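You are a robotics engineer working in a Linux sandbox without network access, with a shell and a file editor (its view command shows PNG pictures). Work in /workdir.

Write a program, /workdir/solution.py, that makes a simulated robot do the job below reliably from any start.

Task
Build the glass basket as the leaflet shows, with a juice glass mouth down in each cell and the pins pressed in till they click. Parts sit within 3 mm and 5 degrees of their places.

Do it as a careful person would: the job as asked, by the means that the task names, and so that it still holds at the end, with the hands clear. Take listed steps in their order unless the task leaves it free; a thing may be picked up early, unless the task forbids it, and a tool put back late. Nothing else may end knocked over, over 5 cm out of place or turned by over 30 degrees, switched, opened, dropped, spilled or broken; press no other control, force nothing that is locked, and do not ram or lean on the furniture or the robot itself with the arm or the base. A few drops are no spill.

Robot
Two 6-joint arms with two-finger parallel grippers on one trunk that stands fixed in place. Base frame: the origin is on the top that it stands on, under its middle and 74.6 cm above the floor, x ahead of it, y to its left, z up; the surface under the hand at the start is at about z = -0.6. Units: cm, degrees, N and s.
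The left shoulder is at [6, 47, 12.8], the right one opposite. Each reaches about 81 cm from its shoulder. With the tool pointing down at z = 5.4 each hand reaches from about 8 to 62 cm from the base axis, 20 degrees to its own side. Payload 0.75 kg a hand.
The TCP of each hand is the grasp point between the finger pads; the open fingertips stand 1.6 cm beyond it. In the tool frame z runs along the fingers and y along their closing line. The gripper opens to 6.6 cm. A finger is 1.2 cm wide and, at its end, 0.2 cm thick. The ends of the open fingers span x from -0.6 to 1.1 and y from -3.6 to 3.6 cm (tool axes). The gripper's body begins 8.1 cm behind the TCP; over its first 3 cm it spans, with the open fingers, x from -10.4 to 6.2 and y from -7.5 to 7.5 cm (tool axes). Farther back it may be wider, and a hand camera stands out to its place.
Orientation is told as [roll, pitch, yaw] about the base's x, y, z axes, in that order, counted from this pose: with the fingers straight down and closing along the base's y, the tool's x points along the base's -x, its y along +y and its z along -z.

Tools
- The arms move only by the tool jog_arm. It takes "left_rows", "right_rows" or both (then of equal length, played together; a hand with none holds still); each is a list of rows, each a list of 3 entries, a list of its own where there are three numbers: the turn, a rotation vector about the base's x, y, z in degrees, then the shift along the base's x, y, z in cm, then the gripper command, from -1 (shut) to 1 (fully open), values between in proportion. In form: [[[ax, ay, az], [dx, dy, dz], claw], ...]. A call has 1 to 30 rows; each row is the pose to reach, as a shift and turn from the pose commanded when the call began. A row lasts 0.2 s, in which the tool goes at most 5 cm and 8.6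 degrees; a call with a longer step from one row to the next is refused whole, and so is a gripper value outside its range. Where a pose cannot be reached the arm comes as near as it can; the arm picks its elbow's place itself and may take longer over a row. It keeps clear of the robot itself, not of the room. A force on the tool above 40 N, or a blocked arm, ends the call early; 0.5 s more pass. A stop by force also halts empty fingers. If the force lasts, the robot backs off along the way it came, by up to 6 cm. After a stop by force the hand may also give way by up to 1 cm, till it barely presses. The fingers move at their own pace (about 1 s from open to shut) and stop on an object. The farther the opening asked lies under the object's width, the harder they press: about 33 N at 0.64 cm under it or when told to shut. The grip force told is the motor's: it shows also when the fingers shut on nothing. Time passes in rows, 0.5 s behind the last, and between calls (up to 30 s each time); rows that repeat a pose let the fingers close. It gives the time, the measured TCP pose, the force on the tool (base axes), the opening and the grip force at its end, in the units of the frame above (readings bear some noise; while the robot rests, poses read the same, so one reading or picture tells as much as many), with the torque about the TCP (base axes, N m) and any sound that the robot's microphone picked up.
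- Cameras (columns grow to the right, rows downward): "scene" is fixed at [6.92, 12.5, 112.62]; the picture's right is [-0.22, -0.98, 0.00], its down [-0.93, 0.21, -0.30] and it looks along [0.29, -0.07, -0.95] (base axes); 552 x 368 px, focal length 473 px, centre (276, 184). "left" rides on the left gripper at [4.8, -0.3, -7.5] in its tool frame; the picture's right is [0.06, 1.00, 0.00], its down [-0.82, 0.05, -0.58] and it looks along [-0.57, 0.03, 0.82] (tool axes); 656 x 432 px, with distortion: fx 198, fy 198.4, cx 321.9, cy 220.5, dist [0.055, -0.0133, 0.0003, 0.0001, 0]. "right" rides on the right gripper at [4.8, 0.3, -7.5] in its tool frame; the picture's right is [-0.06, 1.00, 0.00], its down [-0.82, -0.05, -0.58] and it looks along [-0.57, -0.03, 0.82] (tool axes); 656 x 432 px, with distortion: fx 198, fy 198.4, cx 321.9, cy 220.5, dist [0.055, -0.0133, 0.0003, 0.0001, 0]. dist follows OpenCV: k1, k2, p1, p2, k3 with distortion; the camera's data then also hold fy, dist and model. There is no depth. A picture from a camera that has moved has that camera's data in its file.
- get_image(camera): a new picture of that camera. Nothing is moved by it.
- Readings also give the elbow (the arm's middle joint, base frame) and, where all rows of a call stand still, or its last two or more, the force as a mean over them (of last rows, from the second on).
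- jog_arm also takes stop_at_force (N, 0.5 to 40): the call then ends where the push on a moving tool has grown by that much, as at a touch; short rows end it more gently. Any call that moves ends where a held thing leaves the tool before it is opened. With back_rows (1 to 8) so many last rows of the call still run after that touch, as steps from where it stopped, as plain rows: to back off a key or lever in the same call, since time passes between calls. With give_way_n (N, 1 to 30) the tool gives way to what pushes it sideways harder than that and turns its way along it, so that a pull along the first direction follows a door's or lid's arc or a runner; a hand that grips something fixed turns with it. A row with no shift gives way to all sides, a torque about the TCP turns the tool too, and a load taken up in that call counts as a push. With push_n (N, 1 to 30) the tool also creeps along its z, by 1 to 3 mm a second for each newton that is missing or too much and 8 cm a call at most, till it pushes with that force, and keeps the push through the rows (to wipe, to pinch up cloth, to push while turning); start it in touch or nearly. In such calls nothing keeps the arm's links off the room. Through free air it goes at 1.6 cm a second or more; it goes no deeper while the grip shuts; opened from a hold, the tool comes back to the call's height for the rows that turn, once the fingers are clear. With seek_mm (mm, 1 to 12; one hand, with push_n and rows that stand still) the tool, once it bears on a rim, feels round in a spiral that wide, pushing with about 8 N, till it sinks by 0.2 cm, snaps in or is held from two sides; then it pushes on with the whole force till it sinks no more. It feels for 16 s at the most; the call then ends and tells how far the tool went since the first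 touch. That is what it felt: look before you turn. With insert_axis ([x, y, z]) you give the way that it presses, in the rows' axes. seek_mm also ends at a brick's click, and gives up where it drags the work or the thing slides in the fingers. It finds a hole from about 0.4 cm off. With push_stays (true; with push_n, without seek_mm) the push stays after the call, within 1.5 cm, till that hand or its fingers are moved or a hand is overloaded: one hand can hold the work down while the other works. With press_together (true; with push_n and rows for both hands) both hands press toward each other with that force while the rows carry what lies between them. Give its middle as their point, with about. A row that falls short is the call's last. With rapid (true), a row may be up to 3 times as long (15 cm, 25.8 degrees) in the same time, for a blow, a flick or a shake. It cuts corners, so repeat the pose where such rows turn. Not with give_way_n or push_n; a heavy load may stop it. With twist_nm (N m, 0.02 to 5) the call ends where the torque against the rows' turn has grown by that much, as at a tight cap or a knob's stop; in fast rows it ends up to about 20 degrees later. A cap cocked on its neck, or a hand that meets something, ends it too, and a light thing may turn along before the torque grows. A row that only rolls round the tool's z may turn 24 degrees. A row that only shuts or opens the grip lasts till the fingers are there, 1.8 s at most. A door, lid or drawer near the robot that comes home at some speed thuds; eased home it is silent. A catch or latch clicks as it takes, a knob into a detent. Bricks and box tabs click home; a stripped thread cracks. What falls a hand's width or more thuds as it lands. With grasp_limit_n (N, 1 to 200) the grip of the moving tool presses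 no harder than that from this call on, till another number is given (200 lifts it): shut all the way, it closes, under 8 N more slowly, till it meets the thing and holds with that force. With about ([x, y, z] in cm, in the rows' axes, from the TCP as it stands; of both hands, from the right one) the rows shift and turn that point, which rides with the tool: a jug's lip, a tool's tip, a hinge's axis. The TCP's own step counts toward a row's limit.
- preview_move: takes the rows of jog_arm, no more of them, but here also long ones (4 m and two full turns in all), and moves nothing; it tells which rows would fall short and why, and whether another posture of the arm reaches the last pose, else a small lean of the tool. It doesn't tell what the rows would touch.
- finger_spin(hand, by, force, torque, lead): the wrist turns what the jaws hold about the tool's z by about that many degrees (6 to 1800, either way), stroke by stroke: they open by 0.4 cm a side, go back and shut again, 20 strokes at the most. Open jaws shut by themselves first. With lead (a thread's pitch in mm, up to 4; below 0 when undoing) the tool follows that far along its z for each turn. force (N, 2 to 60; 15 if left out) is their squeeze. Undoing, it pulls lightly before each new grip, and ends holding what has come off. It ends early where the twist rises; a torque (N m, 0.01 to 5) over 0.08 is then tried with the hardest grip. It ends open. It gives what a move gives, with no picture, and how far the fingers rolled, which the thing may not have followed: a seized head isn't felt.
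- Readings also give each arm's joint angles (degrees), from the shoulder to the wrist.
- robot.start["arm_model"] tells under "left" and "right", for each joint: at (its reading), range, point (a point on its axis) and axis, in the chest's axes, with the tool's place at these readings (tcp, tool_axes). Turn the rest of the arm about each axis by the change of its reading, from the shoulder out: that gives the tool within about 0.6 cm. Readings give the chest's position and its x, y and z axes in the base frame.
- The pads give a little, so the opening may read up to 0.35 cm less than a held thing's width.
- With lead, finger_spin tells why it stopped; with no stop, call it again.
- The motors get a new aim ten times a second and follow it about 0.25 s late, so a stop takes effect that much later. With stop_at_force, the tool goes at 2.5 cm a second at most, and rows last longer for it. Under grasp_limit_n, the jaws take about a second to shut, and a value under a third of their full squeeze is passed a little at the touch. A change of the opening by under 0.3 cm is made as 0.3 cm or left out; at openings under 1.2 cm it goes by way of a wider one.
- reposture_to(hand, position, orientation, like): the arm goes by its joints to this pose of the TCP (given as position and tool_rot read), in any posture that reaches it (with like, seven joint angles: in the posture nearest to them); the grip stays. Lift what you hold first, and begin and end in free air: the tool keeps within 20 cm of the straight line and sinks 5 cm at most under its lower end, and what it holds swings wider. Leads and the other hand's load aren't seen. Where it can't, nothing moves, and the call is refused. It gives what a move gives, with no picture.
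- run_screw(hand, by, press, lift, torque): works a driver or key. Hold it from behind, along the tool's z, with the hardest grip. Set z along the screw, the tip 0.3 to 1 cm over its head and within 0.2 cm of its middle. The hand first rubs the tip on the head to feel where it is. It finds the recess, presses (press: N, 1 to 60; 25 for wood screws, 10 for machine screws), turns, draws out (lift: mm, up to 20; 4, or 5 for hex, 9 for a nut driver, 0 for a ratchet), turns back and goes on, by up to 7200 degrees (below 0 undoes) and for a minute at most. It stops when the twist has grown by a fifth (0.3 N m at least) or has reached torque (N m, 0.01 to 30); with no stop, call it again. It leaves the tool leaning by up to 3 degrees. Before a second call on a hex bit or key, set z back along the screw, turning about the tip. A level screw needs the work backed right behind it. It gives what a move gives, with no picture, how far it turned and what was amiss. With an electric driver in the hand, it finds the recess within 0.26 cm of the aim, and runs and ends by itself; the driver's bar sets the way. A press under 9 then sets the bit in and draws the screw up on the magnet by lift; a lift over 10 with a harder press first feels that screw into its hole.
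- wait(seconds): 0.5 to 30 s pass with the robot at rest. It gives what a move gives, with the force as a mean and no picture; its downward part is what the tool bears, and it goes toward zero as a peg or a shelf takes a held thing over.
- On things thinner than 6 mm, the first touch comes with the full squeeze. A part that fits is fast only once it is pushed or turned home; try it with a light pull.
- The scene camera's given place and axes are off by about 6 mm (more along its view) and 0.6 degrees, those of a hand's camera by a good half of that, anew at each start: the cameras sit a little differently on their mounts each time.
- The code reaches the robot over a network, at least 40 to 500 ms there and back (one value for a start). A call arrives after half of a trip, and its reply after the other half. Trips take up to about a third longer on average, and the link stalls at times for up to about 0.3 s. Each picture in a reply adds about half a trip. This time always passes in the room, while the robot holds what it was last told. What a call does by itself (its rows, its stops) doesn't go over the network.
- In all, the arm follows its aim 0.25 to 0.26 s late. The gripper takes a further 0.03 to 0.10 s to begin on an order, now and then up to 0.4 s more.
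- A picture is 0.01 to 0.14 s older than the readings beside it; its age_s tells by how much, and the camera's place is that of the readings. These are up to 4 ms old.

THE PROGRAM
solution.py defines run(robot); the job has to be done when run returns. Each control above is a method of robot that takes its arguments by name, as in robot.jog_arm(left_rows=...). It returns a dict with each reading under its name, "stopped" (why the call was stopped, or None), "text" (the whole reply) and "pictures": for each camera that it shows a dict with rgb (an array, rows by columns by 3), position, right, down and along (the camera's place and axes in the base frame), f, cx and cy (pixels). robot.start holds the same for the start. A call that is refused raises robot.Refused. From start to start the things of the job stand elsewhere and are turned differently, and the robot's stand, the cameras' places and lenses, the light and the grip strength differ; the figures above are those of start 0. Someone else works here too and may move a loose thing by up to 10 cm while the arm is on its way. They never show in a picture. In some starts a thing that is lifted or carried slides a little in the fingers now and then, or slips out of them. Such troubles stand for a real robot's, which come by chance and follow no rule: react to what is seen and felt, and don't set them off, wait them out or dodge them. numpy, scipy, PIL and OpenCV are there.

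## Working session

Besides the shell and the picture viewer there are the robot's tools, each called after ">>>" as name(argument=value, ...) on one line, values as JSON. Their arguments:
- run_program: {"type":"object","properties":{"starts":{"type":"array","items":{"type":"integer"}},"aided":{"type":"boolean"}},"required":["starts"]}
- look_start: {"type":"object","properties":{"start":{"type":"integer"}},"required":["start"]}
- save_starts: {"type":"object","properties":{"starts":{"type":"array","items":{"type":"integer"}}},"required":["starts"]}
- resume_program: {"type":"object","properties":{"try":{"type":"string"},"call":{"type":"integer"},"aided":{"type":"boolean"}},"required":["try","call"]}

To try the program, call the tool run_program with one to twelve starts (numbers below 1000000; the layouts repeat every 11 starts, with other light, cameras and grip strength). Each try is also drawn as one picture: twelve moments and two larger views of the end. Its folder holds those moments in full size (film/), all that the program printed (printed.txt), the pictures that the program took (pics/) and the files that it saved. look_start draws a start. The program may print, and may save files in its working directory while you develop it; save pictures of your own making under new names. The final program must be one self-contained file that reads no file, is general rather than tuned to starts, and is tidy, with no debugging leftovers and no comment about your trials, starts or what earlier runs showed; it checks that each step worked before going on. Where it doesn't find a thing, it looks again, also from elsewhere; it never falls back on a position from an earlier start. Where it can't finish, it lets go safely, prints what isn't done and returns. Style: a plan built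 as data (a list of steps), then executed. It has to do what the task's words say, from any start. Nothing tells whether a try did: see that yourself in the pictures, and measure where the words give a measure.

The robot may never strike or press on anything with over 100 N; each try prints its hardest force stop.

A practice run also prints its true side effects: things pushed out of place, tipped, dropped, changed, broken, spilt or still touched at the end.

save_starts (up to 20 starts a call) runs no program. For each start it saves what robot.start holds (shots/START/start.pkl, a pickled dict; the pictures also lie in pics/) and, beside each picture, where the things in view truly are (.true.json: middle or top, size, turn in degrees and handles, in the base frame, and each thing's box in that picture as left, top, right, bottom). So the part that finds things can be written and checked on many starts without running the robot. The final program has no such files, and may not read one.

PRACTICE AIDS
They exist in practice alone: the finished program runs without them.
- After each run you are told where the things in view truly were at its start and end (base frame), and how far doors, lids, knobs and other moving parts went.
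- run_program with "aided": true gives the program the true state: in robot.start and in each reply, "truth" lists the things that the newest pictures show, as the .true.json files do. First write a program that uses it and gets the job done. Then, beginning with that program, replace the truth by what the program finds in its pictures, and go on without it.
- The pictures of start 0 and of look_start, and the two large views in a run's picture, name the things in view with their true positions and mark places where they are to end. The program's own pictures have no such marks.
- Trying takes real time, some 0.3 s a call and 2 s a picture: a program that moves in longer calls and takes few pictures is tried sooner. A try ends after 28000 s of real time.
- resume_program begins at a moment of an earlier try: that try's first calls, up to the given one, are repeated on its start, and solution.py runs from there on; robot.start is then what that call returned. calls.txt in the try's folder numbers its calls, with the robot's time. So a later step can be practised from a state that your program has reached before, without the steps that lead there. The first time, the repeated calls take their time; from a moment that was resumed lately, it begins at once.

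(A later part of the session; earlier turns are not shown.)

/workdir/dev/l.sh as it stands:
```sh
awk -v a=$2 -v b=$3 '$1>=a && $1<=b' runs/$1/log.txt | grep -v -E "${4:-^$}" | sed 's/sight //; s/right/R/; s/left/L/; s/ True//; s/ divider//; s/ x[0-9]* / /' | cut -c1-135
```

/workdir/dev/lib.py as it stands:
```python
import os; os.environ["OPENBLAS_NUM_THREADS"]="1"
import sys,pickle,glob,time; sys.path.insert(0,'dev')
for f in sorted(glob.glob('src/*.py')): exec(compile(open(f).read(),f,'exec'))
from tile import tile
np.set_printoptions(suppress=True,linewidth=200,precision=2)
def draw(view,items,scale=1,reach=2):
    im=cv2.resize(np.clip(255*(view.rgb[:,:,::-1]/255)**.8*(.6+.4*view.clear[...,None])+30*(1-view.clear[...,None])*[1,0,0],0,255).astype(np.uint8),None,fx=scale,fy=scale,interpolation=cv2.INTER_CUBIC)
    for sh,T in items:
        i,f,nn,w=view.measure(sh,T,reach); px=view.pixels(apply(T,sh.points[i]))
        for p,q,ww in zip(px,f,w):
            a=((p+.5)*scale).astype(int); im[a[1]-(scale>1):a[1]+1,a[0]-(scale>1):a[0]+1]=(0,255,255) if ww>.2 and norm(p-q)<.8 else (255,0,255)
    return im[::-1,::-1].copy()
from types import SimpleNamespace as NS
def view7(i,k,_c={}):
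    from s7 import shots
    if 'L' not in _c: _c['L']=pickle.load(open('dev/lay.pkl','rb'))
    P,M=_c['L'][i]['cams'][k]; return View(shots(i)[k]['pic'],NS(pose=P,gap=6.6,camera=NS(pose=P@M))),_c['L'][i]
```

```bash
cd /workdir && cat src/g_scene.py src/h_moves.py src/i_steps.py
```

```text
# ---------------------------------------------------------------- the things on the table

Kind = namedtuple("Kind", "name shape height turns grips", defaults=((0,), ()))
Grip = namedtuple("Grip", "tool width spare cost skew", defaults=(0,))
ROUND, EITHER_WAY = tuple(range(0, 360, 15)), (0, 180)
SEATED = (0.05, 0.05, 0.02, 0.5, 0.5, 0.5)
NUDGED = (0.25, 0.25, 0.01, 0.02, 0.02, 0.8)
ANYWHERE = (5, 5, 0.03, 0.05, 0.05, 15)
STANDING = (0.5, 0.5, 0.25, 0.3, 0.3, 0.01)
UPRIGHT = (0.25, 0.3, 0.12, 0.3, 0.3, 0.01)
SLIPPED = (0.25, 0.03, 0.25, 1.2, 3, 0.7)
OFFERED = (0.6, 0.6, 0.6, 2, 2, 0)


def pinch(point, heading, tilt, beyond=0.0):
    """The tool's pose with a point between the fingers and their tips so far beyond it."""
    return pose(point, aim(heading, tilt)) @ inv(FINGERTIPS) @ pose(beyond * EZ)


def overturned(height):
    return pose(-height * EZ, rot(180 * EX))


def divider_grips(offsets):
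    return [Grip(pinch((0, -offset, -2.6 + 0.07 * (offset + abs(skew))), 90, tilt), DIVIDER_THICKNESS, 1.2,
                 (offset / 7) ** 2 + ((tilt - 20) / 35) ** 2 + (skew / 7) ** 2, skew)
            for offset, tilt, skew in product(offsets, (10, 20, 30, 38, 46), (0, 4, -4, 8, -8, 12, -12))]


GLASS_GRIPS = [Grip(pinch(-1.6 * EZ, 0, tilt, 0.9), 2 * GLASS_BASE + 0.2, 2, ((tilt - 15) / 35) ** 2)
               for tilt in (0, 10, 20, 28, 35, 42)]
MOUTH_GRIPS = [Grip(overturned(GLASS_HEIGHT) @ pinch(-1.2 * EZ, 0, tilt, 1.2), 2 * GLASS_MOUTH, 2, (tilt / 20) ** 2)
               for tilt in (-10, 0, 10, 20)]
FRAME_GRIPS = [Grip(pinch((0, INNER[1] + WALL / 2, -2.6), heading, tilt), WALL, 1.6, ((tilt - 10) / 35) ** 2)
               for heading, tilt in product((0, 180), (0, 10, 20))]
PIN_GRIPS = [Grip(pinch(-PIN_HEAD / 2 * EZ, 0, tilt, 0.8), 2 * HEAD_RADIUS, 1.5, ((tilt - 25) / 35) ** 2)
             for tilt in (15, 25, 35, 45, 53, 60, 67)]
PRESS_GRIPS = [Grip(pinch(0 * EZ, 0, tilt, -0.008 * tilt), 0, 0, (tilt / 15) ** 2) for tilt in (0, 8, 16, 24)]
TAG_GRIPS = [Grip(pinch(-1.1 * EZ, 0, tilt, 0.8), 2 * TAG_HALF, 1.6, ((tilt - 15) / 35) ** 2)
             for tilt in (5, 15, 25, 35)]

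BASKET = Kind("basket", basket_shape(), BASKET_HEIGHT)
RACK = Kind("rack", rack_shape(), 0)
LEAFLET = Kind("leaflet", leaflet_shape(), 0)
FRAME = Kind("frame", frame_shape(), FRAME_HEIGHT + TAB_LENGTH, EITHER_WAY, FRAME_GRIPS)
LONG_DIVIDER = Kind("long divider", divider_shape("blue", INNER[1] - 0.1, GROOVE[1]), DIVIDER_HEIGHT,
                    EITHER_WAY, divider_grips((0, 1.2, 5.6)))
SHORT_DIVIDER = Kind("short divider", Shape().add(divider_shape("yellow", INNER[0] - 0.1, GROOVE[0]), overturned(DIVIDER_HEIGHT)),
                     DIVIDER_HEIGHT, EITHER_WAY, divider_grips((-0.6, 4.7, 7.0)))
GLASS = Kind("glass", glass_shape(), GLASS_HEIGHT, ROUND, GLASS_GRIPS)
PIN = Kind("pin", pin_shape(), PIN_HEIGHT, ROUND, PIN_GRIPS)
TAG = Kind("tag", slab_shape("orange", TAG_HALF, TAG_HEIGHT, TAG_THICKNESS, 0.3), TAG_HEIGHT, (0,), TAG_GRIPS)
HELD_EDGE_ON = (LONG_DIVIDER.name, SHORT_DIVIDER.name, FRAME.name)
LANDMARKS = (BASKET.name, RACK.name, FRAME.name)

WHEREABOUTS = ((FRAME, 33, 35), (LEAFLET, 52, 36), (BASKET, 32, 2), (RACK, 50, 2))  # where the search for each begins
IN_RACK = ([(kind, pose((k * RACK_PITCH, 0, RACK_FLOOR + DIVIDER_HEIGHT)))
            for k, kind in enumerate((LONG_DIVIDER, LONG_DIVIDER, SHORT_DIVIDER, SHORT_DIVIDER))]
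           + [(PIN, pose(PIN_BLOCK * (1, 1, 0) + (a * PIN_PITCH / 2, b * PIN_PITCH / 2, RACK_FLOOR + PIN_HEIGHT)))
              for a, b in product((-1, 1), repeat=2)]
           + [(TAG, pose(TAG_STAND + TAG_HEIGHT * EZ))])


def clearance(points, blocks):
    """The least distance from the points to the blocks; below zero inside one."""
    halves = 1 / norm(blocks[:, :3, :3])
    middle = points.mean(0)
    near = ((np.abs(blocks[:, :3, :3] @ middle + blocks[:, :3, 3]) - 1) * halves).max(1) < norm(points - middle).max() + 3
    blocks, halves = blocks[near], halves[near]
    inside = (points @ blocks[:, :3, :3].reshape(-1, 3).T).reshape(len(points), len(blocks), 3) + blocks[:, :3, 3]
    beyond = (np.abs(inside) - 1) * halves
    return np.maximum(np.maximum(beyond[..., 0], beyond[..., 1]), beyond[..., 2]).min(initial=3)


class Thing(Body):
    def __init__(self, belief, kind, base, local, spread):
        super().__init__(belief, base, local, spread)
        self.kind, self.built_by, self.home = kind, None, None

    @property
    def root(self):
        return self.base.root if isinstance(self.base, Thing) else self

    @property
    def foot(self):
        return self.pose @ pose(-self.kind.height * EZ)


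class Scene:
    """The hands and all the things found so far."""

    def __init__(self, robot):
        self.belief, self.things, self.done, views = Belief(), [], set(), {}
        self.left, self.right = self.hands = [Hand(robot, self.belief, views, side) for side in ("left", "right")]
        self.table = Body(self.belief, self.belief, pose(-0.6 * EZ), (0, 0, 1, 0.1, 0.1, 0))
        for kind, x, y in WHEREABOUTS:
            self.add(kind, self.table, flat(x, y, kind.height), ANYWHERE)
        for kind, local in IN_RACK:
            self.add(kind, self.the(RACK), local, SEATED)

    def other(self, hand):
        return self.left if hand is self.right else self.right

    def all(self, kind):
        return [thing for thing in self.things if thing.kind is kind]

    def loose(self, kind):
        return [thing for thing in self.all(kind) if not thing.built_by]

    def the(self, kind):
        return self.all(kind)[0]

    def add(self, kind, base, local, spread):
        self.things.append(Thing(self.belief, kind, base, local, spread))
        return self.things[-1]

    def surroundings(self, hand, *left_out):
        """The blocks of all that a hand can hit, or that can hide something from it."""
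        shape = Shape()
        if hand:
            other = self.other(hand)
            shape.add(other.solid(other.pose, other.gap), edges=False)
        shape.block((-8, -6, 0), (6.5, 6, 15))
        shape.block((-50, -90, -20), (90, 90, self.table.pose[2, 3] - 0.1))
        for thing in self.things:
            if thing not in left_out:
                shape.add(thing.kind.shape, thing.pose, edges=False)
        return shape

    def model(self, hand, thing, frame=None):
        """A thing's shape with what stands in it, amid its surroundings."""
        riders = [part for part in self.things if part.root is thing and part is not thing]
        shape = Shape().add(thing.kind.shape)
        for part in riders:
            shape.add(part.kind.shape, inv(thing.pose) @ part.pose, edges=thing.kind is RACK)
        return shape.add(self.surroundings(hand, thing, *riders), inv(thing.pose if frame is None else frame), edges=False)

    def sensitivity(self, hand, thing):
        point = thing.pose[:3, 3]
        result = thing.sensitivity(point) - hand.camera.sensitivity(point)
        if thing.kind.name not in LANDMARKS or thing.base is not self.table:
            result[:, :thing.part.start] = result[:, thing.part.stop:] = 0
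        return result

    def sight(self, hand, thing, least=FAIR):
        """Refine a thing's pose from a hand's picture. Tells whether it is there."""
        view, sensitivity = hand.look(), self.sensitivity(hand, thing)
        best = view.locate(self.model(hand, thing), thing.pose, self.belief.doubt(sensitivity))
        if best.score < least or best.count < (80 if thing.kind.name in LANDMARKS else 20):
            return False
        self.belief.learn(sensitivity, best)
        return True

    def seek(self, hand, thing, least):
        """Search a hand's picture for a big thing on the table. Only a sure match counts as its having moved."""
        view, before, shape = hand.look(), thing.pose, self.model(hand, thing)
        doubt = self.belief.doubt(self.sensitivity(hand, thing)) + np.diag(ANYWHERE) ** 2
        guesses = view.search(shape, [moved(before, np.r_[0, 0, 0, yaw * EZ]) for yaw in range(-32, 33, 4)], 12, 10)
        fits = [(view.fit(self.model(hand, thing, guess), guess, doubt, np.zeros(6), WIDE_REACHES), guess) for guess in guesses]
        score, best, guess = max(((fit.score * (fit.count > min(150, len(shape.points) / 4)), fit, guess) for fit, guess in fits),
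                                 key=lambda entry: entry[0])
        if view.fit(shape, before, doubt, np.zeros(6), CLOSE_REACHES).score > score - 0.08 and self.sight(hand, thing, least):
            return True
        if score < SURE:
            return False
        thing.put(thing.base, guess, ANYWHERE)
        self.belief.learn(self.sensitivity(hand, thing), best)
        return True

    def calibrate(self, hand):
        """Find how the camera sits on its mount, from the fingertips in its picture."""
        view, tool, shape = hand.look(), hand.pose, fingertips_shape(hand.gap)
        view.clear[:] = 1
        sensitivity = hand.sensitivity(tool[:3, 3]) - hand.camera.sensitivity(tool[:3, 3])
        best = max((view.fit(shape, tool, self.belief.doubt(sensitivity), np.r_[depth * hand.camera.pose[:3, 2], 0, 0, 0],
                             (16,) + WIDE_REACHES) for depth in (-1.4, -0.7, 0, 0.7, 1.4)), key=lambda fit: fit.score)
        hand.views.clear()
        if best.score > 0.65:
            self.belief.learn(sensitivity, best)
        return best.score > 0.65


# ---------------------------------------------------------------- getting about

Way = namedtuple("Way", "cost hand part grip tool", defaults=(None,) * 4)
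IMPOSSIBLE = 60
LOOKOUTS = {"left": ((12, 17, 22), -97), "right": ((-17, -16, 24), 72)}


def room(hand, tool, gap, blocks, loaded=False):
    points = hand.solid(tool, gap).points
    if loaded and hand.load:
        shape = hand.load.kind.shape
        own = shape.points[~np.isin(shape.kinds, REPEATING)]
        points = np.vstack([points, apply(tool @ hand.load.local, own[::1 + len(own) // 150])])
    return clearance(points, blocks)


def travel(scene, hand, goal):
    """Take a hand and its load to a pose, rising as far as it takes to pass over things."""
    arm, blocks = hand.arm, scene.surroundings(hand, hand.load).blocks
    ends = [arm.inverse(hand.pose), arm.inverse(goal)]

    def risk(start, end):
        way = gap_to(arm.forward(end), arm.forward(start))
        length = norm(way[:3]) + norm(way[3:]) / 6
        path = np.linspace(start, end, 2 + int(length / 2))
        rooms = np.array([room(hand, arm.forward(joints), hand.gap, blocks, True) for joints in path])
        return length * (0.05 + np.mean(np.maximum(2 - rooms, 0) ** 3) + 0.05 * arm.strain(arm.forward(end)))

    lifts = [[arm.inverse(raised(tool, height), 58.5) if height else end for height in (0, 4, 8, 13)]
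             for tool, end in zip((hand.pose, goal), ends)]
    risks = [[risk(end, lift) for lift in own] for own, end in zip(lifts, ends)]
    first, last = min(product(range(4), repeat=2), key=lambda pair: risks[0][pair[0]] + risks[1][pair[1]]
                      + risk(lifts[0][pair[0]], lifts[1][pair[1]]))
    corners = [arm.forward(own[k]) for own, k in zip(lifts, (first, last)) if k]
    hand.swing([hand.joints_for(tool) for tool in corners + [goal]])


def look_at(scene, hand, point, distance, tilt, turned=0):
    """Take a hand to where it sees a point free of its fingers, about as asked."""
    heading = 0.75 * bearing(point - hand.arm.shoulder) + turned
    blocks = scene.surroundings(hand, hand.load).blocks
    sight_line = pose(apply(hand.camera.local, 0 * EZ) + distance * unit((-0.1, 0, 1)))

    def option(turn, lift):
        tool = pose(point, aim(heading + turn, tilt + lift)) @ inv(sight_line)
        crowding = max(0, 3 - room(hand, tool, hand.gap, blocks, True))
        return (turn / 60) ** 2 + (lift / 20) ** 2 + hand.arm.strain(tool) + 5 * crowding, tool

    options = [option(*pair) for pair in product(range(-60, 61, 15), range(-24, 33, 8))]
    take_up(scene, hand, min(options, key=lambda entry: entry[0])[1])


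def take_up(scene, hand, goal):
    """Go to about a pose, to look from there."""
    if norm(gap_to(goal, hand.pose) / (2.5, 2.5, 2.5, 8, 8, 8)) > 1:
        travel(scene, hand, goal)
    if hand.load is None and hand.opening < FULL_GAP:
        hand.grip(FULL_GAP)


def stand_by(scene, hand):
    """Park a hand on its own side, where it sees the basket across a corner."""
    offset, heading = LOOKOUTS[hand.side]
    place = np.clip(scene.the(BASKET).pose[:3, 3] + offset, (13, -25, 0), (47, 32, 40))
    take_up(scene, hand, pose(place, aim(heading, 37)))


def best_turn(hand, kind, frame, grip, gap, rise, blocks):
    """The cost and the tool's pose for the easiest of a part's like-looking turns."""
    options = []
    for yaw in kind.turns:
        tool = frame @ flat(0, 0, 0, yaw) @ grip
        options.append((sum(hand.arm.strain(raised(tool, height)) for height in (0, rise)) / 2, tool))
    best = (math.inf, None)
    for cost, tool in sorted(options, key=lambda entry: entry[0]):
        if cost < min(best[0], 12):
            cost += (hand.arm.inverse(tool)[5] / 200) ** 2 + 15 * max(0, 0.6 - room(hand, tool, gap, blocks)) ** 2
            best = min(best, (cost, tool), key=lambda entry: entry[0])
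    return best


def skewed(grip):
    """The tool's pose for picking: it may lean across a plate, which comes in line as it lifts."""
    return moved(grip.tool, np.r_[0, 0, 0, grip.skew * EY], apply(grip.tool, 0.9 * EZ))


def choose(scene, hands, parts, grips, frame, rise):
    """The easiest way to bring one of the parts to a pose: which part, by which hand and grip.

    A part that is built in already comes last; it serves where no hand reaches both the rack and the pose.
    """
    kind, best = parts[0].kind, Way(IMPOSSIBLE)
    blocks = [scene.surroundings(None, part).blocks for part in parts]
    for hand, grip in product(hands, grips):
        cost = grip.cost + best_turn(hand, kind, frame, grip.tool, grip.width + 0.7, rise, blocks[0])[0]
        for part, own in zip(parts, blocks):
            if cost < best.cost:
                out, tool = best_turn(hand, kind, part.pose, skewed(grip), min(FULL_GAP, grip.width + grip.spare), 3.4, own)
                best = min(best, Way(cost + out + 4 * bool(part.built_by), hand, part, grip, tool), key=lambda way: way.cost)
    if best.hand is None:
        raise Trouble(f"no hand can bring a {kind.name} to its place")
    return best._replace(tool=inv(best.part.pose) @ best.tool)


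# ---------------------------------------------------------------- finding things

DETOURS = ((0, 0, 0), (0, 0, 35), (6, 6, -30), (-6, -6, 0), (6, -6, 20), (-6, 6, -20))
OVERVIEWS = {"frame": (0 * EZ, 5), "leaflet": (-8 * EY, 25), "basket": (0 * EZ, 20), "rack": ((4, -6, 3), 35)}
GLASS_COUNT = 9


def find(scene, hand, thing):
    """Look for a big thing round where it is expected, from several sides if need be."""
    focus, tilt = OVERVIEWS[thing.kind.name]
    for x, y, turn in DETOURS:
        look_at(scene, hand, apply(thing.pose, focus) + (x, y, 0), 32, tilt, turn)
        thing.loosen(NUDGED)
        if scene.seek(hand, thing, 0.5):
            return
    raise Trouble(f"the {thing.kind.name} is not to be seen")


def survey(scene, _step):
    """Find the big things. Seeing them from several postures also shows how each arm's readings are off."""
    left, right = scene.hands
    basket, rack = scene.the(BASKET), scene.the(RACK)
    unchecked = [hand for hand in scene.hands if not scene.calibrate(hand)]
    for kind, *_ in WHEREABOUTS:
        find(scene, left, scene.the(kind))
    for hand in scene.hands:
        stand_by(scene, hand)
        if hand in unchecked:
            scene.calibrate(hand)
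        if not scene.sight(hand, basket, SURE):
            find(scene, hand, basket)
    look_at(scene, right, apply(rack.pose, (4, -10, 3)), 30, 35, -15)
    if not scene.sight(right, rack, SURE):
        find(scene, right, rack)


def refresh(scene, thing, hand, watcher=None):
    """Bring a big thing up to date. Whether it has been moved shows best to a hand that watches from afar."""
    root = thing.root
    root.loosen(NUDGED)
    if watcher and not (scene.sight(watcher, root, SURE) or scene.seek(watcher, root, FAIR)):
        raise Trouble(f"the {root.kind.name} is not where it was")
    scene.sight(hand, root)


def inspect(scene, part, hand, *watchers):
    """Look at a part at a hand's fingertips. That hand sees it best, unless it sees it edge on."""
    eyes = watchers if part.kind.name in HELD_EDGE_ON else (hand,) if part.kind is GLASS else (hand, *watchers)
    return any([scene.sight(eye, part) for eye in eyes])


def confirm(scene, part, hand):
    """Measure a part that a hand has just left; from elsewhere, if it does not show from here."""
    if inspect(scene, part, hand, scene.other(hand)):
        return
    for turn in (0, 40, -40):
        look_at(scene, hand, part.pose[:3, 3], 20, 25, turn)
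        refresh(scene, part, hand)
        if scene.sight(hand, part):
            return
    raise Trouble(f"the {part.kind.name} is not where it was put")


def stand_up(scene, glass):
    """Take a loose glass to be upright and about where it was seen."""
    glass.settle(scene.table, pose(glass.local[:3, 3], rot(180 * (glass.pose[2, 2] < 0) * EX)), STANDING)


def spot_glasses(scene, hand, middle):
    """Add the glasses that stand round a point, either way up, and are not known yet."""
    view, level = hand.look(), flat(*middle[:2], scene.table.pose[2, 3] + TRAY_FLOOR + GLASS_HEIGHT)
    fits = [view.fit(GLASS.shape, guess, np.diag(STANDING) ** 2, np.zeros(6), CLOSE_REACHES)
            for stand in (level, level @ overturned(GLASS_HEIGHT)) for guess in view.search(GLASS.shape, [stand], 18, 20)]
    for fit in sorted(fits, key=lambda fit: -fit.score):
        free = all(norm((fit.pose - glass.pose)[:2, 3]) > 4.4 for glass in scene.all(GLASS))
        outside = (np.abs(inv(scene.the(BASKET).pose) @ fit.pose)[:2, 3] > POST[:2]).any()
        if free and outside and fit.score > SURE and fit.count > 45 and len(scene.all(GLASS)) < GLASS_COUNT:
            scene.add(GLASS, scene.table, inv(scene.table.pose) @ fit.pose, STANDING)


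def find_glasses(scene):
    """Account for all the glasses that are not in the basket."""
    hand = scene.right
    loose = [glass for glass in scene.all(GLASS) if glass.base is scene.table]
    beside = apply(scene.the(BASKET).pose, -29 * EY)
    middle = np.mean([glass.pose[:3, 3] for glass in loose] + [beside], 0) * (1, 1, 0) + 6 * EZ
    for x, y, turn in DETOURS:
        look_at(scene, hand, middle + (x, y, 0), 31, 0, turn - 10)
        while loose:
            glass = loose.pop()
            stand_up(scene, glass)
            if not scene.sight(hand, glass, 0.5):
                scene.things.remove(glass)
        if len(scene.all(GLASS)) < GLASS_COUNT:
            spot_glasses(scene, hand, middle + (x, y, 0))
        if len(scene.all(GLASS)) == GLASS_COUNT:
            break
```

```bash
cd /workdir && cat src/j_handling.py src/k_plan.py
```

```text
# ---------------------------------------------------------------- handling

HANDOVER = pose((42, 3, 26), rot(-90 * EX))
NUDGES = 0.15 * np.array([(0, 0, 0), (0, 0, 0), (1, 0, 0), (-1, 0, 0), (0, 1, 0), (0, -1, 0)])
HARDEST_PRESS = 34


def reach_for(scene, way, play, up=EZ):
    """Close in on a part, look again from near by, and shut the fingers on it."""
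    hand, part, grip = way.hand, way.part, way.grip
    top = max(apply(part.pose, [0 * EZ, -part.kind.height * EZ]) @ up)
    depth = top - (part.pose @ way.tool @ FINGERTIPS)[:3, 3] @ up
    travel(scene, hand, raised(part.pose @ way.tool, depth + 2.5, up))
    if part.base in scene.things:
        refresh(scene, part.base, hand)
    part.loosen(play, part.foot)
    if part.kind is GLASS and part.base is scene.table:
        stand_up(scene, part)
    if not scene.sight(hand, part, SURE if part.kind is FRAME else FAIR):
        raise Trouble(f"the {part.kind.name} is not where it was")
    goal, hand.way_out = part.pose @ way.tool, up
    if grip.width + grip.spare < FULL_GAP:
        hand.grip(grip.width + grip.spare)
    hand.trim(raised(goal, depth + 0.8, up), 0.2)
    hand.slide(goal)
    hand.trim(goal)
    hand.grip(0)
    if abs(hand.gap - grip.width + 0.1) > 0.45 or hand.gap < 0.15:
        raise Trouble(f"the fingers missed the {part.kind.name}")
    if part.base not in scene.hands:
        part.home = part.base, part.local
    scene.done.discard(part.built_by)
    off = gap_to(inv(hand.pose) @ goal, np.eye(4)) * (1, 0, 1, 0, 1, 0)
    part.settle(hand, moved(np.eye(4), off) @ inv(way.tool @ inv(skewed(grip)) @ grip.tool), np.zeros(6))
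    hand.load, part.built_by = part, None


def let_go(hand, up=EZ):
    """Open a little, draw back till the fingers are clear, and only then open wide."""
    hand.load, hand.way_out = None, up
    hand.grip(hand.gap + 0.9)
    hand.slide(raised(hand.pose, 4.6, up))
    hand.way_out = None
    hand.grip(FULL_GAP)


def check_load(scene, hand, *watchers):
    """Find how the part sits in the fingers by now."""
    if hand.gap < 0.15:
        raise Trouble(f"the {hand.load.kind.name} has slipped out")
    hand.load.loosen(SLIPPED, hand.pose @ pose(1.1 * EZ))
    inspect(scene, hand.load, hand, *watchers)


def fetch(scene, step):
    """Pick up the part that is easiest to bring to a place. One that sits there badly goes first, then any mouth-up glass."""
    job, base = step.job, scene.the(step.job.base)
    misplaced = [part for part in scene.loose(job.kind) if part.base is base]
    if job.kind is GLASS and not misplaced:
        find_glasses(scene)
    parts = misplaced or scene.loose(job.kind)
    upturned = [part for part in parts if part.pose[2, 2] < -0.7]
    if not parts:
        raise Trouble(f"no {job.kind.name} is to be seen")
    if upturned:
        way = choose(scene, [scene.right], upturned, MOUTH_GRIPS, HANDOVER, 0)
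    else:
        way = choose(scene, scene.hands, scene.all(PIN) if job.kind is PIN and not misplaced else parts, job.kind.grips,
                     raised(base.pose @ step.place, job.drop), job.stops[0] - job.drop)
    lift = job.stops[1] + 0.6 if way.part.base is base else job.lift
    stand_by(scene, scene.other(way.hand))
    reach_for(scene, way, job.play)
    way.hand.slide(raised(way.hand.pose, lift))
    way.hand.way_out = None
    return way.hand


def hand_over(scene, step):
    """Pass a glass held by its mouth to the other hand, which takes it by its base."""
    giver, taker, glass = scene.right, scene.left, scene.right.load
    blocks, up = scene.surroundings(None, glass).blocks, HANDOVER[:3, 2]
    travel(scene, giver, best_turn(giver, GLASS, HANDOVER, inv(glass.local), giver.gap, 0, blocks)[1])
    check_load(scene, giver)
    way = choose(scene, [taker], [glass], GLASS.grips, scene.the(BASKET).pose @ step.place, step.job.stops[0])
    reach_for(scene, way, OFFERED, up)
    glass.home = glass.home[0], glass.home[1] @ overturned(GLASS_HEIGHT)
    let_go(giver, -up)
    stand_by(scene, giver)
    return taker


def set_in(scene, hand, job, place):
    """Lower the held part into its place by stages, watched by both hands; start over where it catches."""
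    part, base, other = hand.load, scene.the(job.base), scene.other(hand)
    hover, entry, *stages = job.stops
    blocks = scene.surroundings(None, part).blocks
    tool = best_turn(hand, part.kind, raised(base.pose @ place, job.drop), inv(part.local), hand.gap + 0.7,
                     hover - job.drop, blocks)[1]
    if tool is None:
        raise Trouble(f"the hand cannot reach the place of the {part.kind.name}")
    place = inv(base.pose) @ raised(tool, -job.drop) @ part.local
    while stages[-1] < job.drop and room(hand, raised(tool, stages[-1] - job.drop), hand.gap + 0.7, blocks) < 0.45:
        stages[-1] += 0.5

    def goal(height):
        return base.pose @ pose(aside + nudge + height * EZ) @ place @ inv(part.local)

    def watch(base_shows=part.kind is not FRAME):
        if base_shows:
            refresh(scene, base, hand, other)
        check_load(scene, hand, other)

    def lower(top, bottom):
        for height in np.linspace(top, bottom - 0.25, 2 + int((top - bottom) / 0.9))[1:]:
            hand.slide(goal(height), 0.45, free=False)
            if gap_to(hand.pose, goal(height))[2] > 0.8:
                break
        watch()
        return riding(part, raised(base.pose @ place, bottom)) < min(0.9, 0.4 * (top - bottom))

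    aside, nudge = np.zeros((2, 3))
    travel(scene, hand, goal(hover))
    for nudge in NUDGES:
        watch(True)
        hand.way_out = EZ
        hand.trim(goal(hover), 1, inv(hand.pose) @ part.foot)
        hand.trim(goal(entry + 0.6), 0.3, inv(hand.pose) @ part.foot)
        watch()
        hand.trim(goal(entry), 0.1, inv(hand.pose) @ part.foot)
        if all(lower(*heights) for heights in pairwise([entry] + stages)):
            break
        leaning = (inv(base.pose) @ part.pose)[:3, 2] * (1, 1, 0)
        aside = aside + 0.15 * unit(leaning) * (norm(leaning) > 0.06)  # it leans away from where it caught
        hand.slide(raised(hand.pose, goal(hover)[2, 3] - hand.pose[2, 3]), 0.5)
        hand.way_out = None
    else:
        raise Trouble(f"the {part.kind.name} does not go into its place")
    part.settle(base, raised(place, job.stops[-1]), job.rest)
    let_go(hand)
    if part.kind is not FRAME:
        refresh(scene, base, hand, other)
    confirm(scene, part, hand)


def riding(part, frame):
    """By how much a part's highest-riding point is above where that pose would have it."""
    return (apply(part.pose, part.kind.shape.points) - apply(frame, part.kind.shape.points))[:, 2].max()


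def offset(part, place):
    """How far a part's middle is from where its place would have it."""
    middle = -part.kind.height / 2 * EZ
    return apply(part.local, middle) - apply(place, middle)


def centre(scene, glass, place):
    """Take hold of a glass that stands to one side of its cell and set it down in the middle."""
    basket = glass.base
    way = choose(scene, scene.hands, [glass], GLASS.grips, basket.pose @ place, 0)
    hand = way.hand
    stand_by(scene, scene.other(hand))
    reach_for(scene, way, NUDGED)
    goal = pose(((basket.pose @ place)[:3, 3] - glass.foot[:3, 3]) * (1, 1, 0)) @ hand.pose
    hand.trim(raised(goal, 0.5), 0.1, inv(hand.pose) @ glass.foot)
    hand.slide(raised(goal, -0.1), 0.3, free=False)
    glass.settle(basket, place, UPRIGHT)
    let_go(hand)
    refresh(scene, basket, hand, scene.other(hand))
    confirm(scene, glass, hand)


def build_in(scene, step):
    job = step.job
    hand = next((hand for hand in scene.hands if hand.load), None) or fetch(scene, step)
    part = hand.load
    if part.local[2, 2] > 0:
        hand = hand_over(scene, step)
    set_in(scene, hand, job, step.place)
    for _ in range(2):
        if part.kind is GLASS and norm(offset(part, step.place)[:2]) > 0.25:
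            centre(scene, part, step.place)
    off = offset(part, raised(step.place, job.stops[-1]))
    if norm(off[:2]) > 0.8 or off[2] > 0.45 + 0.2 * job.stops[-1] or lean(part.local) > 5:
        raise Trouble(f"the {part.kind.name} does not sit right")
    part.built_by = step.label
    if part.kind is FRAME:  # from now on the basket is followed by its frame, which hides its rim
        basket = part.base
        part.put(scene.table, flat(*part.pose[:2, 3], basket.pose[2, 3] + FRAME_HEIGHT, bearing(basket.pose[:3, 0])), NUDGED)
        part.loosen((0, 0, 0.08, 0.2, 0.2, 0))
        basket.settle(part, inv(step.place), np.zeros(6))


def press_home(scene, step):
    """Press a pin down with the shut fingers till it clicks."""
    base = scene.the(step.job.base)
    pin = min(scene.all(PIN), key=lambda pin: norm((pin.pose - base.pose @ step.place)[:3, 3]))
    way = choose(scene, scene.hands, [pin], PRESS_GRIPS, base.pose @ step.place, 3)
    hand, other = way.hand, scene.other(way.hand)
    stand_by(scene, other)
    travel(scene, hand, raised(pin.pose @ way.tool, 4))
    refresh(scene, base, hand, other)
    pin.loosen(step.job.rest)
    inspect(scene, pin, hand, other)
    goal, hand.way_out = pin.pose @ way.tool, EZ
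    hand.grip(0)
    hand.trim(raised(goal, 0.8))
    for depth in np.arange(0, 8, 0.5):
        reply = hand.slide(raised(goal, -depth), 0.25, free=False)
        clicked = any(sound in str(reply.get("heard")) for sound in ("click", "snap"))
        if clicked or norm(reply[hand.side + "_ft_force"]) > HARDEST_PRESS or goal[2, 3] - hand.pose[2, 3] > 4.5:
            break
    hand.slide(raised(hand.pose, 5))
    hand.way_out = None
    hand.grip(FULL_GAP)
    refresh(scene, base, hand, other)
    pin.settle(base, step.place, step.job.rest)
    confirm(scene, pin, hand)
    if offset(pin, step.place)[2] > (0.6 if clicked else 0.25):
        raise Trouble("the pin has not clicked home")


def back_off(scene):
    """After a trouble: get the fingers clear, and find out whether they still hold their parts."""
    for hand in scene.hands:
        if hand.load:
            hand.grip(0)
            if hand.gap < 0.15:
                hand.load.settle(*hand.load.home, NUDGED)
                hand.load = None
        if hand.way_out is not None and hand.load:
            hand.slide(raised(hand.pose, 6))
            hand.way_out = None
        elif hand.way_out is not None:
            let_go(hand, hand.way_out)


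def recover(scene, step):
    """Back off, and find again the big things that a step needs."""
    back_off(scene)
    free = [hand for hand in scene.hands if not hand.load]
    for hand in free:
        stand_by(scene, hand)
    if step.job:
        needed = [scene.the(BASKET).root] + [part.root for part in scene.loose(step.job.kind)[:len(free) - 1]]
        for thing in needed:
            if thing.kind.name in LANDMARKS:
                hand = free[0 if thing.pose[1, 3] > 10 else -1]
                if len(free) == 2 or not scene.seek(hand, thing, FAIR):
                    find(scene, hand, thing)
                stand_by(scene, hand)


def put_back(scene, hand):
    """Set a held part down where it was picked up."""
    part = hand.load
    base, local = part.home
    tool = best_turn(hand, part.kind, base.pose @ local, inv(part.local), hand.gap + 0.7, 5, scene.surroundings(None, part).blocks)[1]
    if tool is not None:
        travel(scene, hand, raised(tool, 7))
        hand.trim(raised(tool, 4))
        hand.slide(tool, 0.45, free=False)
        part.settle(base, local, NUDGED)
        let_go(hand)


def clear_hands(scene, _step=None):
    back_off(scene)
    for hand in scene.hands:
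        if hand.load:
            put_back(scene, hand)
        stand_by(scene, hand)


# ---------------------------------------------------------------- the plan
# A job tells how a kind of part is built into its base:
#   play   how loosely it stands where it is picked up
#   lift   how far it has to rise to come free there
#   stops  heights over its place: to hover at, to line up at, and to check at on the way down
#   drop   from how high it may be left to slide in by itself
#   rest   how closely it is to be expected at its last stop once it is let go

Job = namedtuple("Job", "kind base play lift stops drop rest")
Step = namedtuple("Step", "label action job place", defaults=(None, None))
IN_CLIPS = (0.08, 0.2, 0.03, 0.1, 2.5, 0.4)
IN_GROOVES = (0.1, 0.1, 0.4, 1.5, 1.5, 0.5)
LONG_DIVIDERS = Job(LONG_DIVIDER, BASKET, IN_CLIPS, 3.4, (8.5, 6.5, 4.7, 0), 2, IN_GROOVES)
SHORT_DIVIDERS = Job(SHORT_DIVIDER, BASKET, IN_CLIPS, 3.4, (8.5, 6.5, 4.2, 0), 2, IN_GROOVES)
GLASSES = Job(GLASS, BASKET, STANDING, 3, (11, 6.7, 3.8, 0), 0, UPRIGHT)
FRAMES = Job(FRAME, BASKET, NUDGED, 3, (6, 1.5, 0), 0, (0.3, 0.3, 0.3, 1.5, 1.5, 1))
PINS = Job(PIN, FRAME, (0.08, 0.08, 0.08, 1.2, 1.2, 0), 4.2, (8, 6, 3.2), 3.2, (0.08, 0.08, 0.6, 0.8, 0.8, 0))
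TAGS = Job(TAG, BASKET, (0.1, 0.25, 0.05, 0.3, 2, 1), 3, (5, 2.8, 0), 0, (0.12, 0.12, 0.3, 1.5, 2, 1))

DIVIDER_TOP = FLOOR + DIVIDER_HEIGHT
ROWS = {"rear": 1, "middle": 0, "front": -1}
COLUMNS = {"left": 1, "centre": 0, "right": -1}
POSTS = {f"{row} {column} pin": pose(POST * (a, b, 0) + PIN_HEAD * EZ)
         for column, b in reversed(COLUMNS.items()) for row, a in ROWS.items() if a * b}
PLAN = [
    Step("find the parts", survey),
    *[Step(f"set in the {row} long divider", build_in, LONG_DIVIDERS, flat(a * GROOVE[0], 0, DIVIDER_TOP))
      for row, a in ROWS.items() if a],
    *[Step(f"set in the {column} short divider", build_in, SHORT_DIVIDERS, flat(0, b * GROOVE[1], DIVIDER_TOP, 90))
      for column, b in COLUMNS.items() if b],
    *[Step(f"stand a glass mouth down in the {row} {column} cell", build_in, GLASSES,
           pose(2 * GROOVE * (a, b, 0) + (FLOOR + GLASS_HEIGHT) * EZ))
      for column, b in COLUMNS.items() for row, a in ROWS.items()],
    Step("put on the frame", build_in, FRAMES, pose(FRAME_HEIGHT * EZ)),
    *[Step(f"set in the {name}", build_in, PINS, place) for name, place in POSTS.items()],
    *[Step(f"press home the {name}", press_home, PINS, place) for name, place in POSTS.items()],
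    Step("slide the tag into its pocket", build_in, TAGS, pose(POCKET + TAG_HEIGHT * EZ)),
    Step("take the hands clear", clear_hands),
]
ATTEMPTS = 5


def run(robot):
    scene, attempts, troubled = Scene(robot), Counter(), False
    while open_steps := [step for step in PLAN if step.label not in scene.done]:
        step = open_steps[0]
        attempts[step.label] += 1
        if attempts[step.label] > ATTEMPTS:
            with suppress(Trouble):
                clear_hands(scene)
            print("Not done:", "; ".join(step.label for step in open_steps if step.job))
            return
        try:
            if troubled:
                recover(scene, step)
            step.action(scene, step)
            scene.done.add(step.label)
            troubled = False
        except Trouble as trouble:
            print(f"Trouble with '{step.label}': {trouble}")
            troubled = True
    print("The basket is built.")
```

```bash
cd /workdir && sh dev/l.sh 014_start13 195 222 | head -60; echo; sh dev/l.sh 014_start14 300 345 'slide' | head -50
```

```text
195 slide R [33.3 -5.31 7.56] off [.05 -.01 .2 .04 .04 -.14] F [1 3.4 1.1] gap 0.31
196 slide R [33.3 -5.31 6.75] off [.05 -.02 .14 .02 -.11 .01] F [-.5 1.5 1.9] gap 0.31
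197 slide R [33.3 -5.31 5.93] off [.06 -.03 .1 .01 -.16 -.03] F [-.2 .9 2.3] gap 0.31
198 L pic198 basket 0.72 n604 [.01 .01 -0 0 -0 .01] at [34.2 -1.54 5.76]
199 R pic199 basket 0.64 n95 [-.01 .01 -.01 .01 -0 -.03] at [34.2 -1.54 5.76]
199 L pic198 short 0.81 n164 [-.06 .01 0 .38 -.37 -.02] at [33.5 -5.36 6.82]
199 -- riding short -0.06 [0 -.04 -.14 .38 -.53 -.03]
200 grip R 1.21 1.22 0.1 moved [.03 .02 .01 -.03 -.2 .1]
201 slide R [33.4 -5.34 10.6] off [-.07 .03 .29 .13 -.11 .3] F [1.1 -.3 -5.2] gap 1.22
202 grip R 6.6 6.55 0.0 moved [-.04 .04 .04 .14 .08 -.05]
203 L pic203 basket 0.69 n608 [-0 -0 -0 .01 -0 -.03] at [34.1 -1.54 5.76]
204 R pic204 basket 0.62 n445 [.02 .01 -.01 -.01 -.06 .07] at [34.2 -1.54 5.76]
204 L pic203 short 0.79 n181 [.15 -.02 .06 -1.92 .11 -.11] at [33.7 -5.34 5.03]
204 ++ placed short [.15 .01 .06 -1.91 -.2 -.11]
205 travel R [31 -29.8 29.8] off [.23 -.14 .29 -.3 -.62 -.78] q [35 -10 86 -3 102 18]
206 spot pic206 u[ 21.  -24.5] u[ 20.9 -33. ] d[ 38.  -24.7] d[ 37.7 -41.8] d[ 37.9 -33.3] d[ 29.3 -33.1] d[ 29.5 -24.6] d[ 29.2 -41.6]
206 == choose glass 0.0 R tip [0 0 -6.6] tilt 180 skew 0 from [43.7 -12.9 -.65]
207 travel R [44 -12.7 12.4] off [.03 -.19 -.24 .04 .02 -.3] q [43 32 63 -2 84 -3]
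208 R pic208 glass False 0.38 n63 [.74 -.58 .2 .02 -.29 0] at [43.7 -12.9 -.65]
208 ?? TROUBLE the glass is not where it was
208 >> Trouble with 'stand a glass mouth down in the rear L cell': the glass is not where it was
209 travel R [17.2 -17.5 29.8] off [-.24 .07 .3 -.47 .17 .32] q [69 -31 112 1 61 -5]
210 travel R [29 -6.54 29.5] off [.28 0 -.16 -.22 .12 -.19] q [64 9 67 -9 84 19]
211 R pic211 basket 0.89 n843 [-.02 -.01 -.04 -.08 .17 -.02] at [34.2 -1.52 5.75]
211 seek R pic211 basket 0.89 n843 [-.02 -.01 -.04 -.08 .17 -.02] at [34.2 -1.52 5.75]
212 travel R [17.2 -17.5 29.8] off [-.26 -.26 .08 .04 -.16 .16] q [69 -32 113 1 60 -5]
213 travel R [33.1 -29.7 29.8] off [.47 -.07 -.29 -.05 .17 .18] q [33 -5 83 -2 101 17]
214 R pic214 glass 0.55 n29 [-.45 -.16 -.11 -.07 -.13 0] at [43.3 -13.1 -.77]
214 R pic214 glass 0.72 n87 [.06 .08 .18 .16 -.02 -0] at [29.2 -41.5 8.71]
214 R pic214 glass 0.78 n84 [.05 -.02 .09 .44 .18 -0] at [29.5 -24.6 8.57]
214 R pic214 glass 0.99 n72 [.05 .03 .17 -.01 -.14 0] at [29.4 -33.1 8.8]
214 R pic214 glass 0.88 n86 [.03 -.01 -.01 -.09 -.37 0] at [37.9 -33.3 8.38]
214 R pic214 glass 0.82 n88 [.01 .01 .1 -.19 -.28 0] at [37.7 -41.8 8.51]
214 R pic214 glass 0.80 n87 [.04 .01 -.02 .34 -.35 0] at [38 -24.7 8.35]
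214 R pic214 glass False 0.99 n12 [.07 -.01 .04 0 -.01 0] at [20.9 -33 -.47]
214 R pic214 glass 0.97 n44 [.1 -.01 .09 -.08 -.24 0] at [21.1 -24.5 -.26]
214 spot pic214 u[ 21.1 -24.5] d[ 38.  -24.7] d[ 37.7 -41.8] d[ 37.9 -33.3] d[ 29.4 -33.1] d[ 29.5 -24.6] d[ 29.2 -41.5] u[ 43.3 -13.1]
215 travel R [32.7 -28.9 29.8] off [.05 .02 .05 .12 -.02 -.08] q [35 -6 83 -2 102 -16]
216 spot pic216 u[ 21.1 -24.5] d[ 38.  -24.7] d[ 37.7 -41.8] d[ 37.9 -33.3] d[ 29.4 -33.1] d[ 29.5 -24.6] d[ 29.2 -41.5] u[ 43.3 -13.1]
216 == choose glass 0.0 R tip [0 0 -6.6] tilt 180 skew 0 from [43.3 -13.1 -.77]
217 travel R [43.5 -12.8 12.3] off [-.06 -.1 -.18 .24 -.06 -.04] q [43 31 65 -2 83 -3]
218 R pic218 glass False 0.28 n63 [.35 -.49 -.05 .05 .19 -0] at [43.3 -13.1 -.77]
218 ?? TROUBLE the glass is not where it was
218 >> Trouble with 'stand a glass mouth down in the rear L cell': the glass is not where it was
219 travel R [17.2 -17.5 29.8] off [-.23 -.12 .33 -.12 .23 -.07] q [69 -31 112 1 61 -5]
220 travel R [29.1 -6.52 29.5] off [.25 .11 -.2 -.12 .3 .4] q [64 10 67 -8 83 18]
221 R pic221 basket 0.88 n828 [-.01 .01 -.02 -.07 .13 .04] at [34.2 -1.49 5.75]
221 seek R pic221 basket 0.88 n828 [-.01 .01 -.02 -.07 .13 .04] at [34.2 -1.49 5.75]
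222 travel R [17.2 -17.5 29.7] off [-.26 -.1 .07 .06 -.01 -.13] q [69 -31 113 1 60 -5]

301 grip L 6.6 6.59 0.1 moved [.08 .02 .09 -.06 -.19 .1]
302 R pic302 basket 0.78 n490 [.01 -0 0 -0 0 -.02] at [28 7.89 6.29]
303 L pic303 basket 0.73 n428 [.01 0 -.02 -.04 .03 -.06] at [28 7.89 6.28]
303 L pic303 glass 0.81 n70 [-.04 -.13 .23 -.1 -.13 0] at [21.6 15.7 9.12]
303 ++ placed glass [-.03 -.13 .23 -.1 -.13 0]
304 travel R [31.9 -22.9 29.1] off [.09 .05 .01 .2 -.08 0] q [43 0 78 -0 102 19]
305 R pic305 glass False 0.99 n8 [-.58 -.78 .03 -.04 .03 -0] at [19.5 -28.8 8.79]
305 R pic305 glass False 0.48 n84 [.02 -0 .14 -.17 -.17 0] at [27.7 -29.5 9.13]
305 R pic305 glass 0.75 n87 [.01 .04 .01 .34 -.31 0] at [36.2 -21 9.08]
305 R pic305 glass 0.76 n78 [.03 .04 -.07 .24 -.51 0] at [36.3 -12.4 8.77]
305 R pic305 glass 0.72 n87 [.01 .02 -.08 .03 -.4 0] at [36.2 -29.5 9.16]
305 R pic305 glass 0.80 n79 [-.01 .01 .12 .5 .33 -0] at [27.7 -21.1 9.62]
305 spot pic305 d[ 27.7 -21.1] d[ 36.2 -29.5] d[ 36.3 -12.4] d[ 36.2 -21. ]
306 travel R [31.4 -21.9 29.1] off [-.02 .03 -.03 .05 .3 .1] q [45 1 77 0 102 -15]
307 spot pic307 d[ 27.7 -21.1] d[ 36.2 -29.5] d[ 36.3 -12.4] d[ 36.2 -21. ] u[ 27.7 -30. ]
308 travel R [37.9 -17.9 29.1] off [.09 -.03 .09 .23 -.26 .25] q [42 17 55 -0 108 48]
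309 spot pic309 d[ 27.7 -21.1] d[ 36.2 -29.5] d[ 36.3 -12.4] d[ 36.2 -21. ] u[ 27.7 -30. ]
310 travel R [25.9 -28.9 29.1] off [-.17 -.16 .01 -.48 .02 -.48] q [42 -16 95 -1 101 19]
311 spot pic311 d[ 27.7 -21.1] d[ 36.2 -29.5] d[ 36.3 -12.4] d[ 36.2 -21. ] u[ 27.7 -30. ] d[ 19.6 -29.1]
311 == choose glass 0.0 R tip [0 0 -6.6] tilt 180 skew 0 from [27.7 -30 -.17]
312 travel L [40 24.9 28.3] off [.87 .51 -.45 1.12 .59 1.69] q [-15 3 84 -36 87 80]
313 travel R [27.9 -29.7 12.9] off [-.28 -.27 -.14 .12 .43 -.2] q [38 -12 123 0 69 -8]
314 R pic314 glass 0.44 n86 [.75 .9 -1.25 .14 .08 -0] at [28.4 -29.1 -1.41]
321 grip R 0 4.78 31.3 moved [.04 .03 .02 .07 -.07 -.2]
321 ?? TROUBLE the fingers missed the glass
321 >> Trouble with 'stand a glass mouth down in the rear centre cell': the fingers missed the glass
322 grip R 5.68 5.7 0.1 moved [0 0 0 0 0 0]
324 grip R 6.6 6.59 0.1 moved [-0 -.01 .16 .14 -.28 -0]
325 travel R [13 -8.11 30.3] off [-.05 .51 -.07 -.31 -.2 .03] q [83 -14 99 -8 59 12]
326 travel R [25.7 1.75 29.6] off [.36 .14 -.09 .3 .09 -.05] q [68 24 45 -1 90 1]
327 R pic327 basket 0.88 n743 [.01 .01 -.03 -.03 -.03 .03] at [28 7.9 6.28]
327 seek R pic327 basket 0.88 n743 [.01 .01 -.03 -.03 -.03 .03] at [28 7.9 6.28]
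328 travel R [13 -8.1 30.3] off [-.09 -.14 -.11 -.3 .15 .09] q [83 -15 100 -8 59 12]
329 travel R [32.1 -22.9 29.1] off [.17 .01 -.09 -0 -.28 .01] q [43 1 78 -0 101 19]
330 R pic330 glass False 0.97 n7 [-.72 -.48 .03 -.03 .04 -0] at [19.6 -29.1 8.87]
330 R pic330 glass 0.59 n70 [-.65 -1.04 -.51 -.69 -.13 0] at [27.8 -30.2 -1.93]
330 R pic330 glass 0.75 n87 [.02 .01 .02 .27 -.24 0] at [36.3 -21 9.1]
330 R pic330 glass 0.76 n78 [.06 0 -.12 .13 -.52 0] at [36.4 -12.4 8.65]
330 R pic330 glass 0.73 n87 [.02 .01 0 .14 -.17 0] at [36.2 -29.5 9.16]
330 R pic330 glass 0.73 n80 [.03 .01 .06 .29 .1 -0] at [27.8 -21.1 9.67]
330 spot pic330 d[ 27.8 -21.1] d[ 36.2 -29.5] d[ 36.4 -12.4] d[ 36.3 -21. ] u[ 27.8 -30.2]
331 travel R [31.5 -21.9 29.1] off [-0 .06 .09 .22 .34 -.08] q [44 1 76 0 102 -15]
332 spot pic332 d[ 27.8 -21.1] d[ 36.2 -29.5] d[ 36.4 -12.4] d[ 36.3 -21. ] u[ 27.8 -30.2]
333 travel R [38 -17.9 29.1] off [.09 .01 .01 -.36 -.38 -.25] q [42 18 54 -1 108 48]
334 spot pic334 d[ 27.8 -21.1] d[ 36.2 -29.5] d[ 36.4 -12.4] d[ 36.3 -21. ] u[ 27.8 -30.2]
335 travel R [26.1 -28.9 29.1] off [-.15 -.06 -.01 .04 .14 -.13] q [42 -16 95 -0 101 18]
336 spot pic336 d[ 27.8 -21.1] d[ 36.2 -29.5] d[ 36.4 -12.4] d[ 36.3 -21. ] u[ 27.8 -30.2] d[ 19.6 -29. ]
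336 == choose glass 0.0 R tip [0 0 -6.6] tilt 180 skew 0 from [27.8 -30.2 -1.93]
337 travel R [28 -29.8 11.2] off [-.39 -.45 -.1 -.21 .19 .28] q [38 -11 125 -1 66 -8]
338 R pic338 glass 0.57 n68 [.74 1.1 .56 .09 .01 -0] at [28.5 -29.1 -1.37]
```

```bash
cd /workdir && cat dev/show.py dev/g1.py; python3 dev/show.py 014_start13 2 1.4 r206 r214 && cp v/a.png v/b.png; python3 dev/show.py 014_start14 2 1.4 r305 r314
```

```text
"""show.py RUN cols scale pic pic[:x0,y0,x1,y1] ... : pictures with the fitted models"""
from lib import *
import json
KINDS={k.name:k for k in list(globals().values()) if isinstance(k,Kind)}
def loadpic(d,n):
    k=[int(l.split()[0]) for l in open(d+'/calls.txt') if 'get_image' in l].index(n)
    f=sorted((f for f in glob.glob(f'{d}/pics/*.png') if '/000_' not in f),key=lambda f:int(os.path.basename(f).split('_')[0]))[k]; j=json.load(open(f[:-4]+'.json')); j['rgb']=cv2.imread(f)[:,:,::-1].copy(); return j
def viewof(d,e): return View(loadpic(d,e['n']),NS(pose=e['tool'],gap=e['gap'],camera=NS(pose=e['camera'])))
def modelof(e):
    sh=Shape().add(KINDS[e['kind']].shape)
    if 'blocks' in e: return sh.add(NS(blocks=e['blocks']),inv(e['prior']),edges=False)
    for k,P in e['all']: sh.add(KINDS[k].shape,inv(e['pose'])@P,edges=False)
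    return sh
def rundir(r): return sorted(glob.glob(f'runs/{r}') or glob.glob(f'runs/{r}*'))[-1]
if __name__=='__main__':
    if os.path.exists('v/a.png'): os.remove('v/a.png')
    d=rundir(sys.argv[1]); F=pickle.load(open(d+'/trace.pkl','rb'))['fits']; sc=int(sys.argv[3]); ims=[]
    for a in sys.argv[4:]:
        raw=a[0]=='r'; a=a.lstrip('r'); n=int(a.split(':')[0]); E=[e for e in F if e['n']==n]
        if E and not raw:
            v=viewof(d,E[-1]); im=draw(v,[(modelof(e),E[-1]['camera']@inv(e['camera'])@e['pose']) for e in E],sc)
        else: im=cv2.resize((255*(loadpic(d,n)['rgb'][::-1,::-1,::-1]/255)**.8).astype(np.uint8),None,fx=sc,fy=sc,interpolation=cv2.INTER_CUBIC)
        if ':' in a: x0,y0,x1,y1=[int(x)*sc for x in a.split(':')[1].split(',')]; im=im[y0:y1,x0:x1].copy()
        cv2.putText(im,str(n),(3,18),0,.6,(0,0,255),2); ims.append(im)
    tile(ims,int(sys.argv[2]),'v/a.png')
from show import *
def cases(pattern,test):
    for d in sorted(glob.glob('runs/'+pattern)):
        for e in pickle.load(open(d+'/trace.pkl','rb'))['fits']:
            if test(e): yield d,e
def held(e): return norm((inv(e['tool0'])@e['prior'])[:3,3])<2 and e['gap']<5.6
def view0(d,e): return View(loadpic(d,e['n']),NS(pose=e['tool0'],gap=e['gap'],camera=NS(pose=e['cam0'])))
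if __name__=='__main__':
    C=list(cases('013*',lambda e:e['kind']=='glass' and held(e)))
    s=np.array([e['score'] for d,e in C]); print(len(C),np.percentile(s,[0,5,10,25,50,75,100]))
    ims=[]
    for k in [i for i,(d,e) in enumerate(C) if (d[-1],e['n'])==('0',492)]+list(np.linspace(50,len(C)-1,7).astype(int)):
        d,e=C[k]; v=view0(d,e); g=v.map('glass'); m=(g>.35)&(v.clear>0); c=np.median(v.rgb[m],0); print(d,e['n'],round(e['score'],2),c,np.percentile(v.rgb[m][:,1],[10,90]))
        crop=lambda a:a[::-1,::-1][160:370,255:415]
        col=[crop(v.rgb[...,::-1]),crop(np.dstack([g*200+30]*3)),crop(np.dstack([255-norm(v.rgb-c*.9)*2]*3))]
        ims.append(np.vstack(col).clip(0,255).astype(np.uint8))
    cv2.imwrite('v/a.png',np.hstack(ims))Traceback (most recent call last):
  File "/workdir/dev/show.py", line 17, in <module>
    d=rundir(sys.argv[1]); F=pickle.load(open(d+'/trace.pkl','rb'))['fits']; sc=int(sys.argv[3]); ims=[]
                                                                                ~~~^^^^^^^^^^^^^
ValueError: invalid literal for int() with base 10: '1.4'
Traceback (most recent call last):
  File "/workdir/dev/show.py", line 17, in <module>
    d=rundir(sys.argv[1]); F=pickle.load(open(d+'/trace.pkl','rb'))['fits']; sc=int(sys.argv[3]); ims=[]
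                                                                                ~~~^^^^^^^^^^^^^
ValueError: invalid literal for int() with base 10: '1.4'
```

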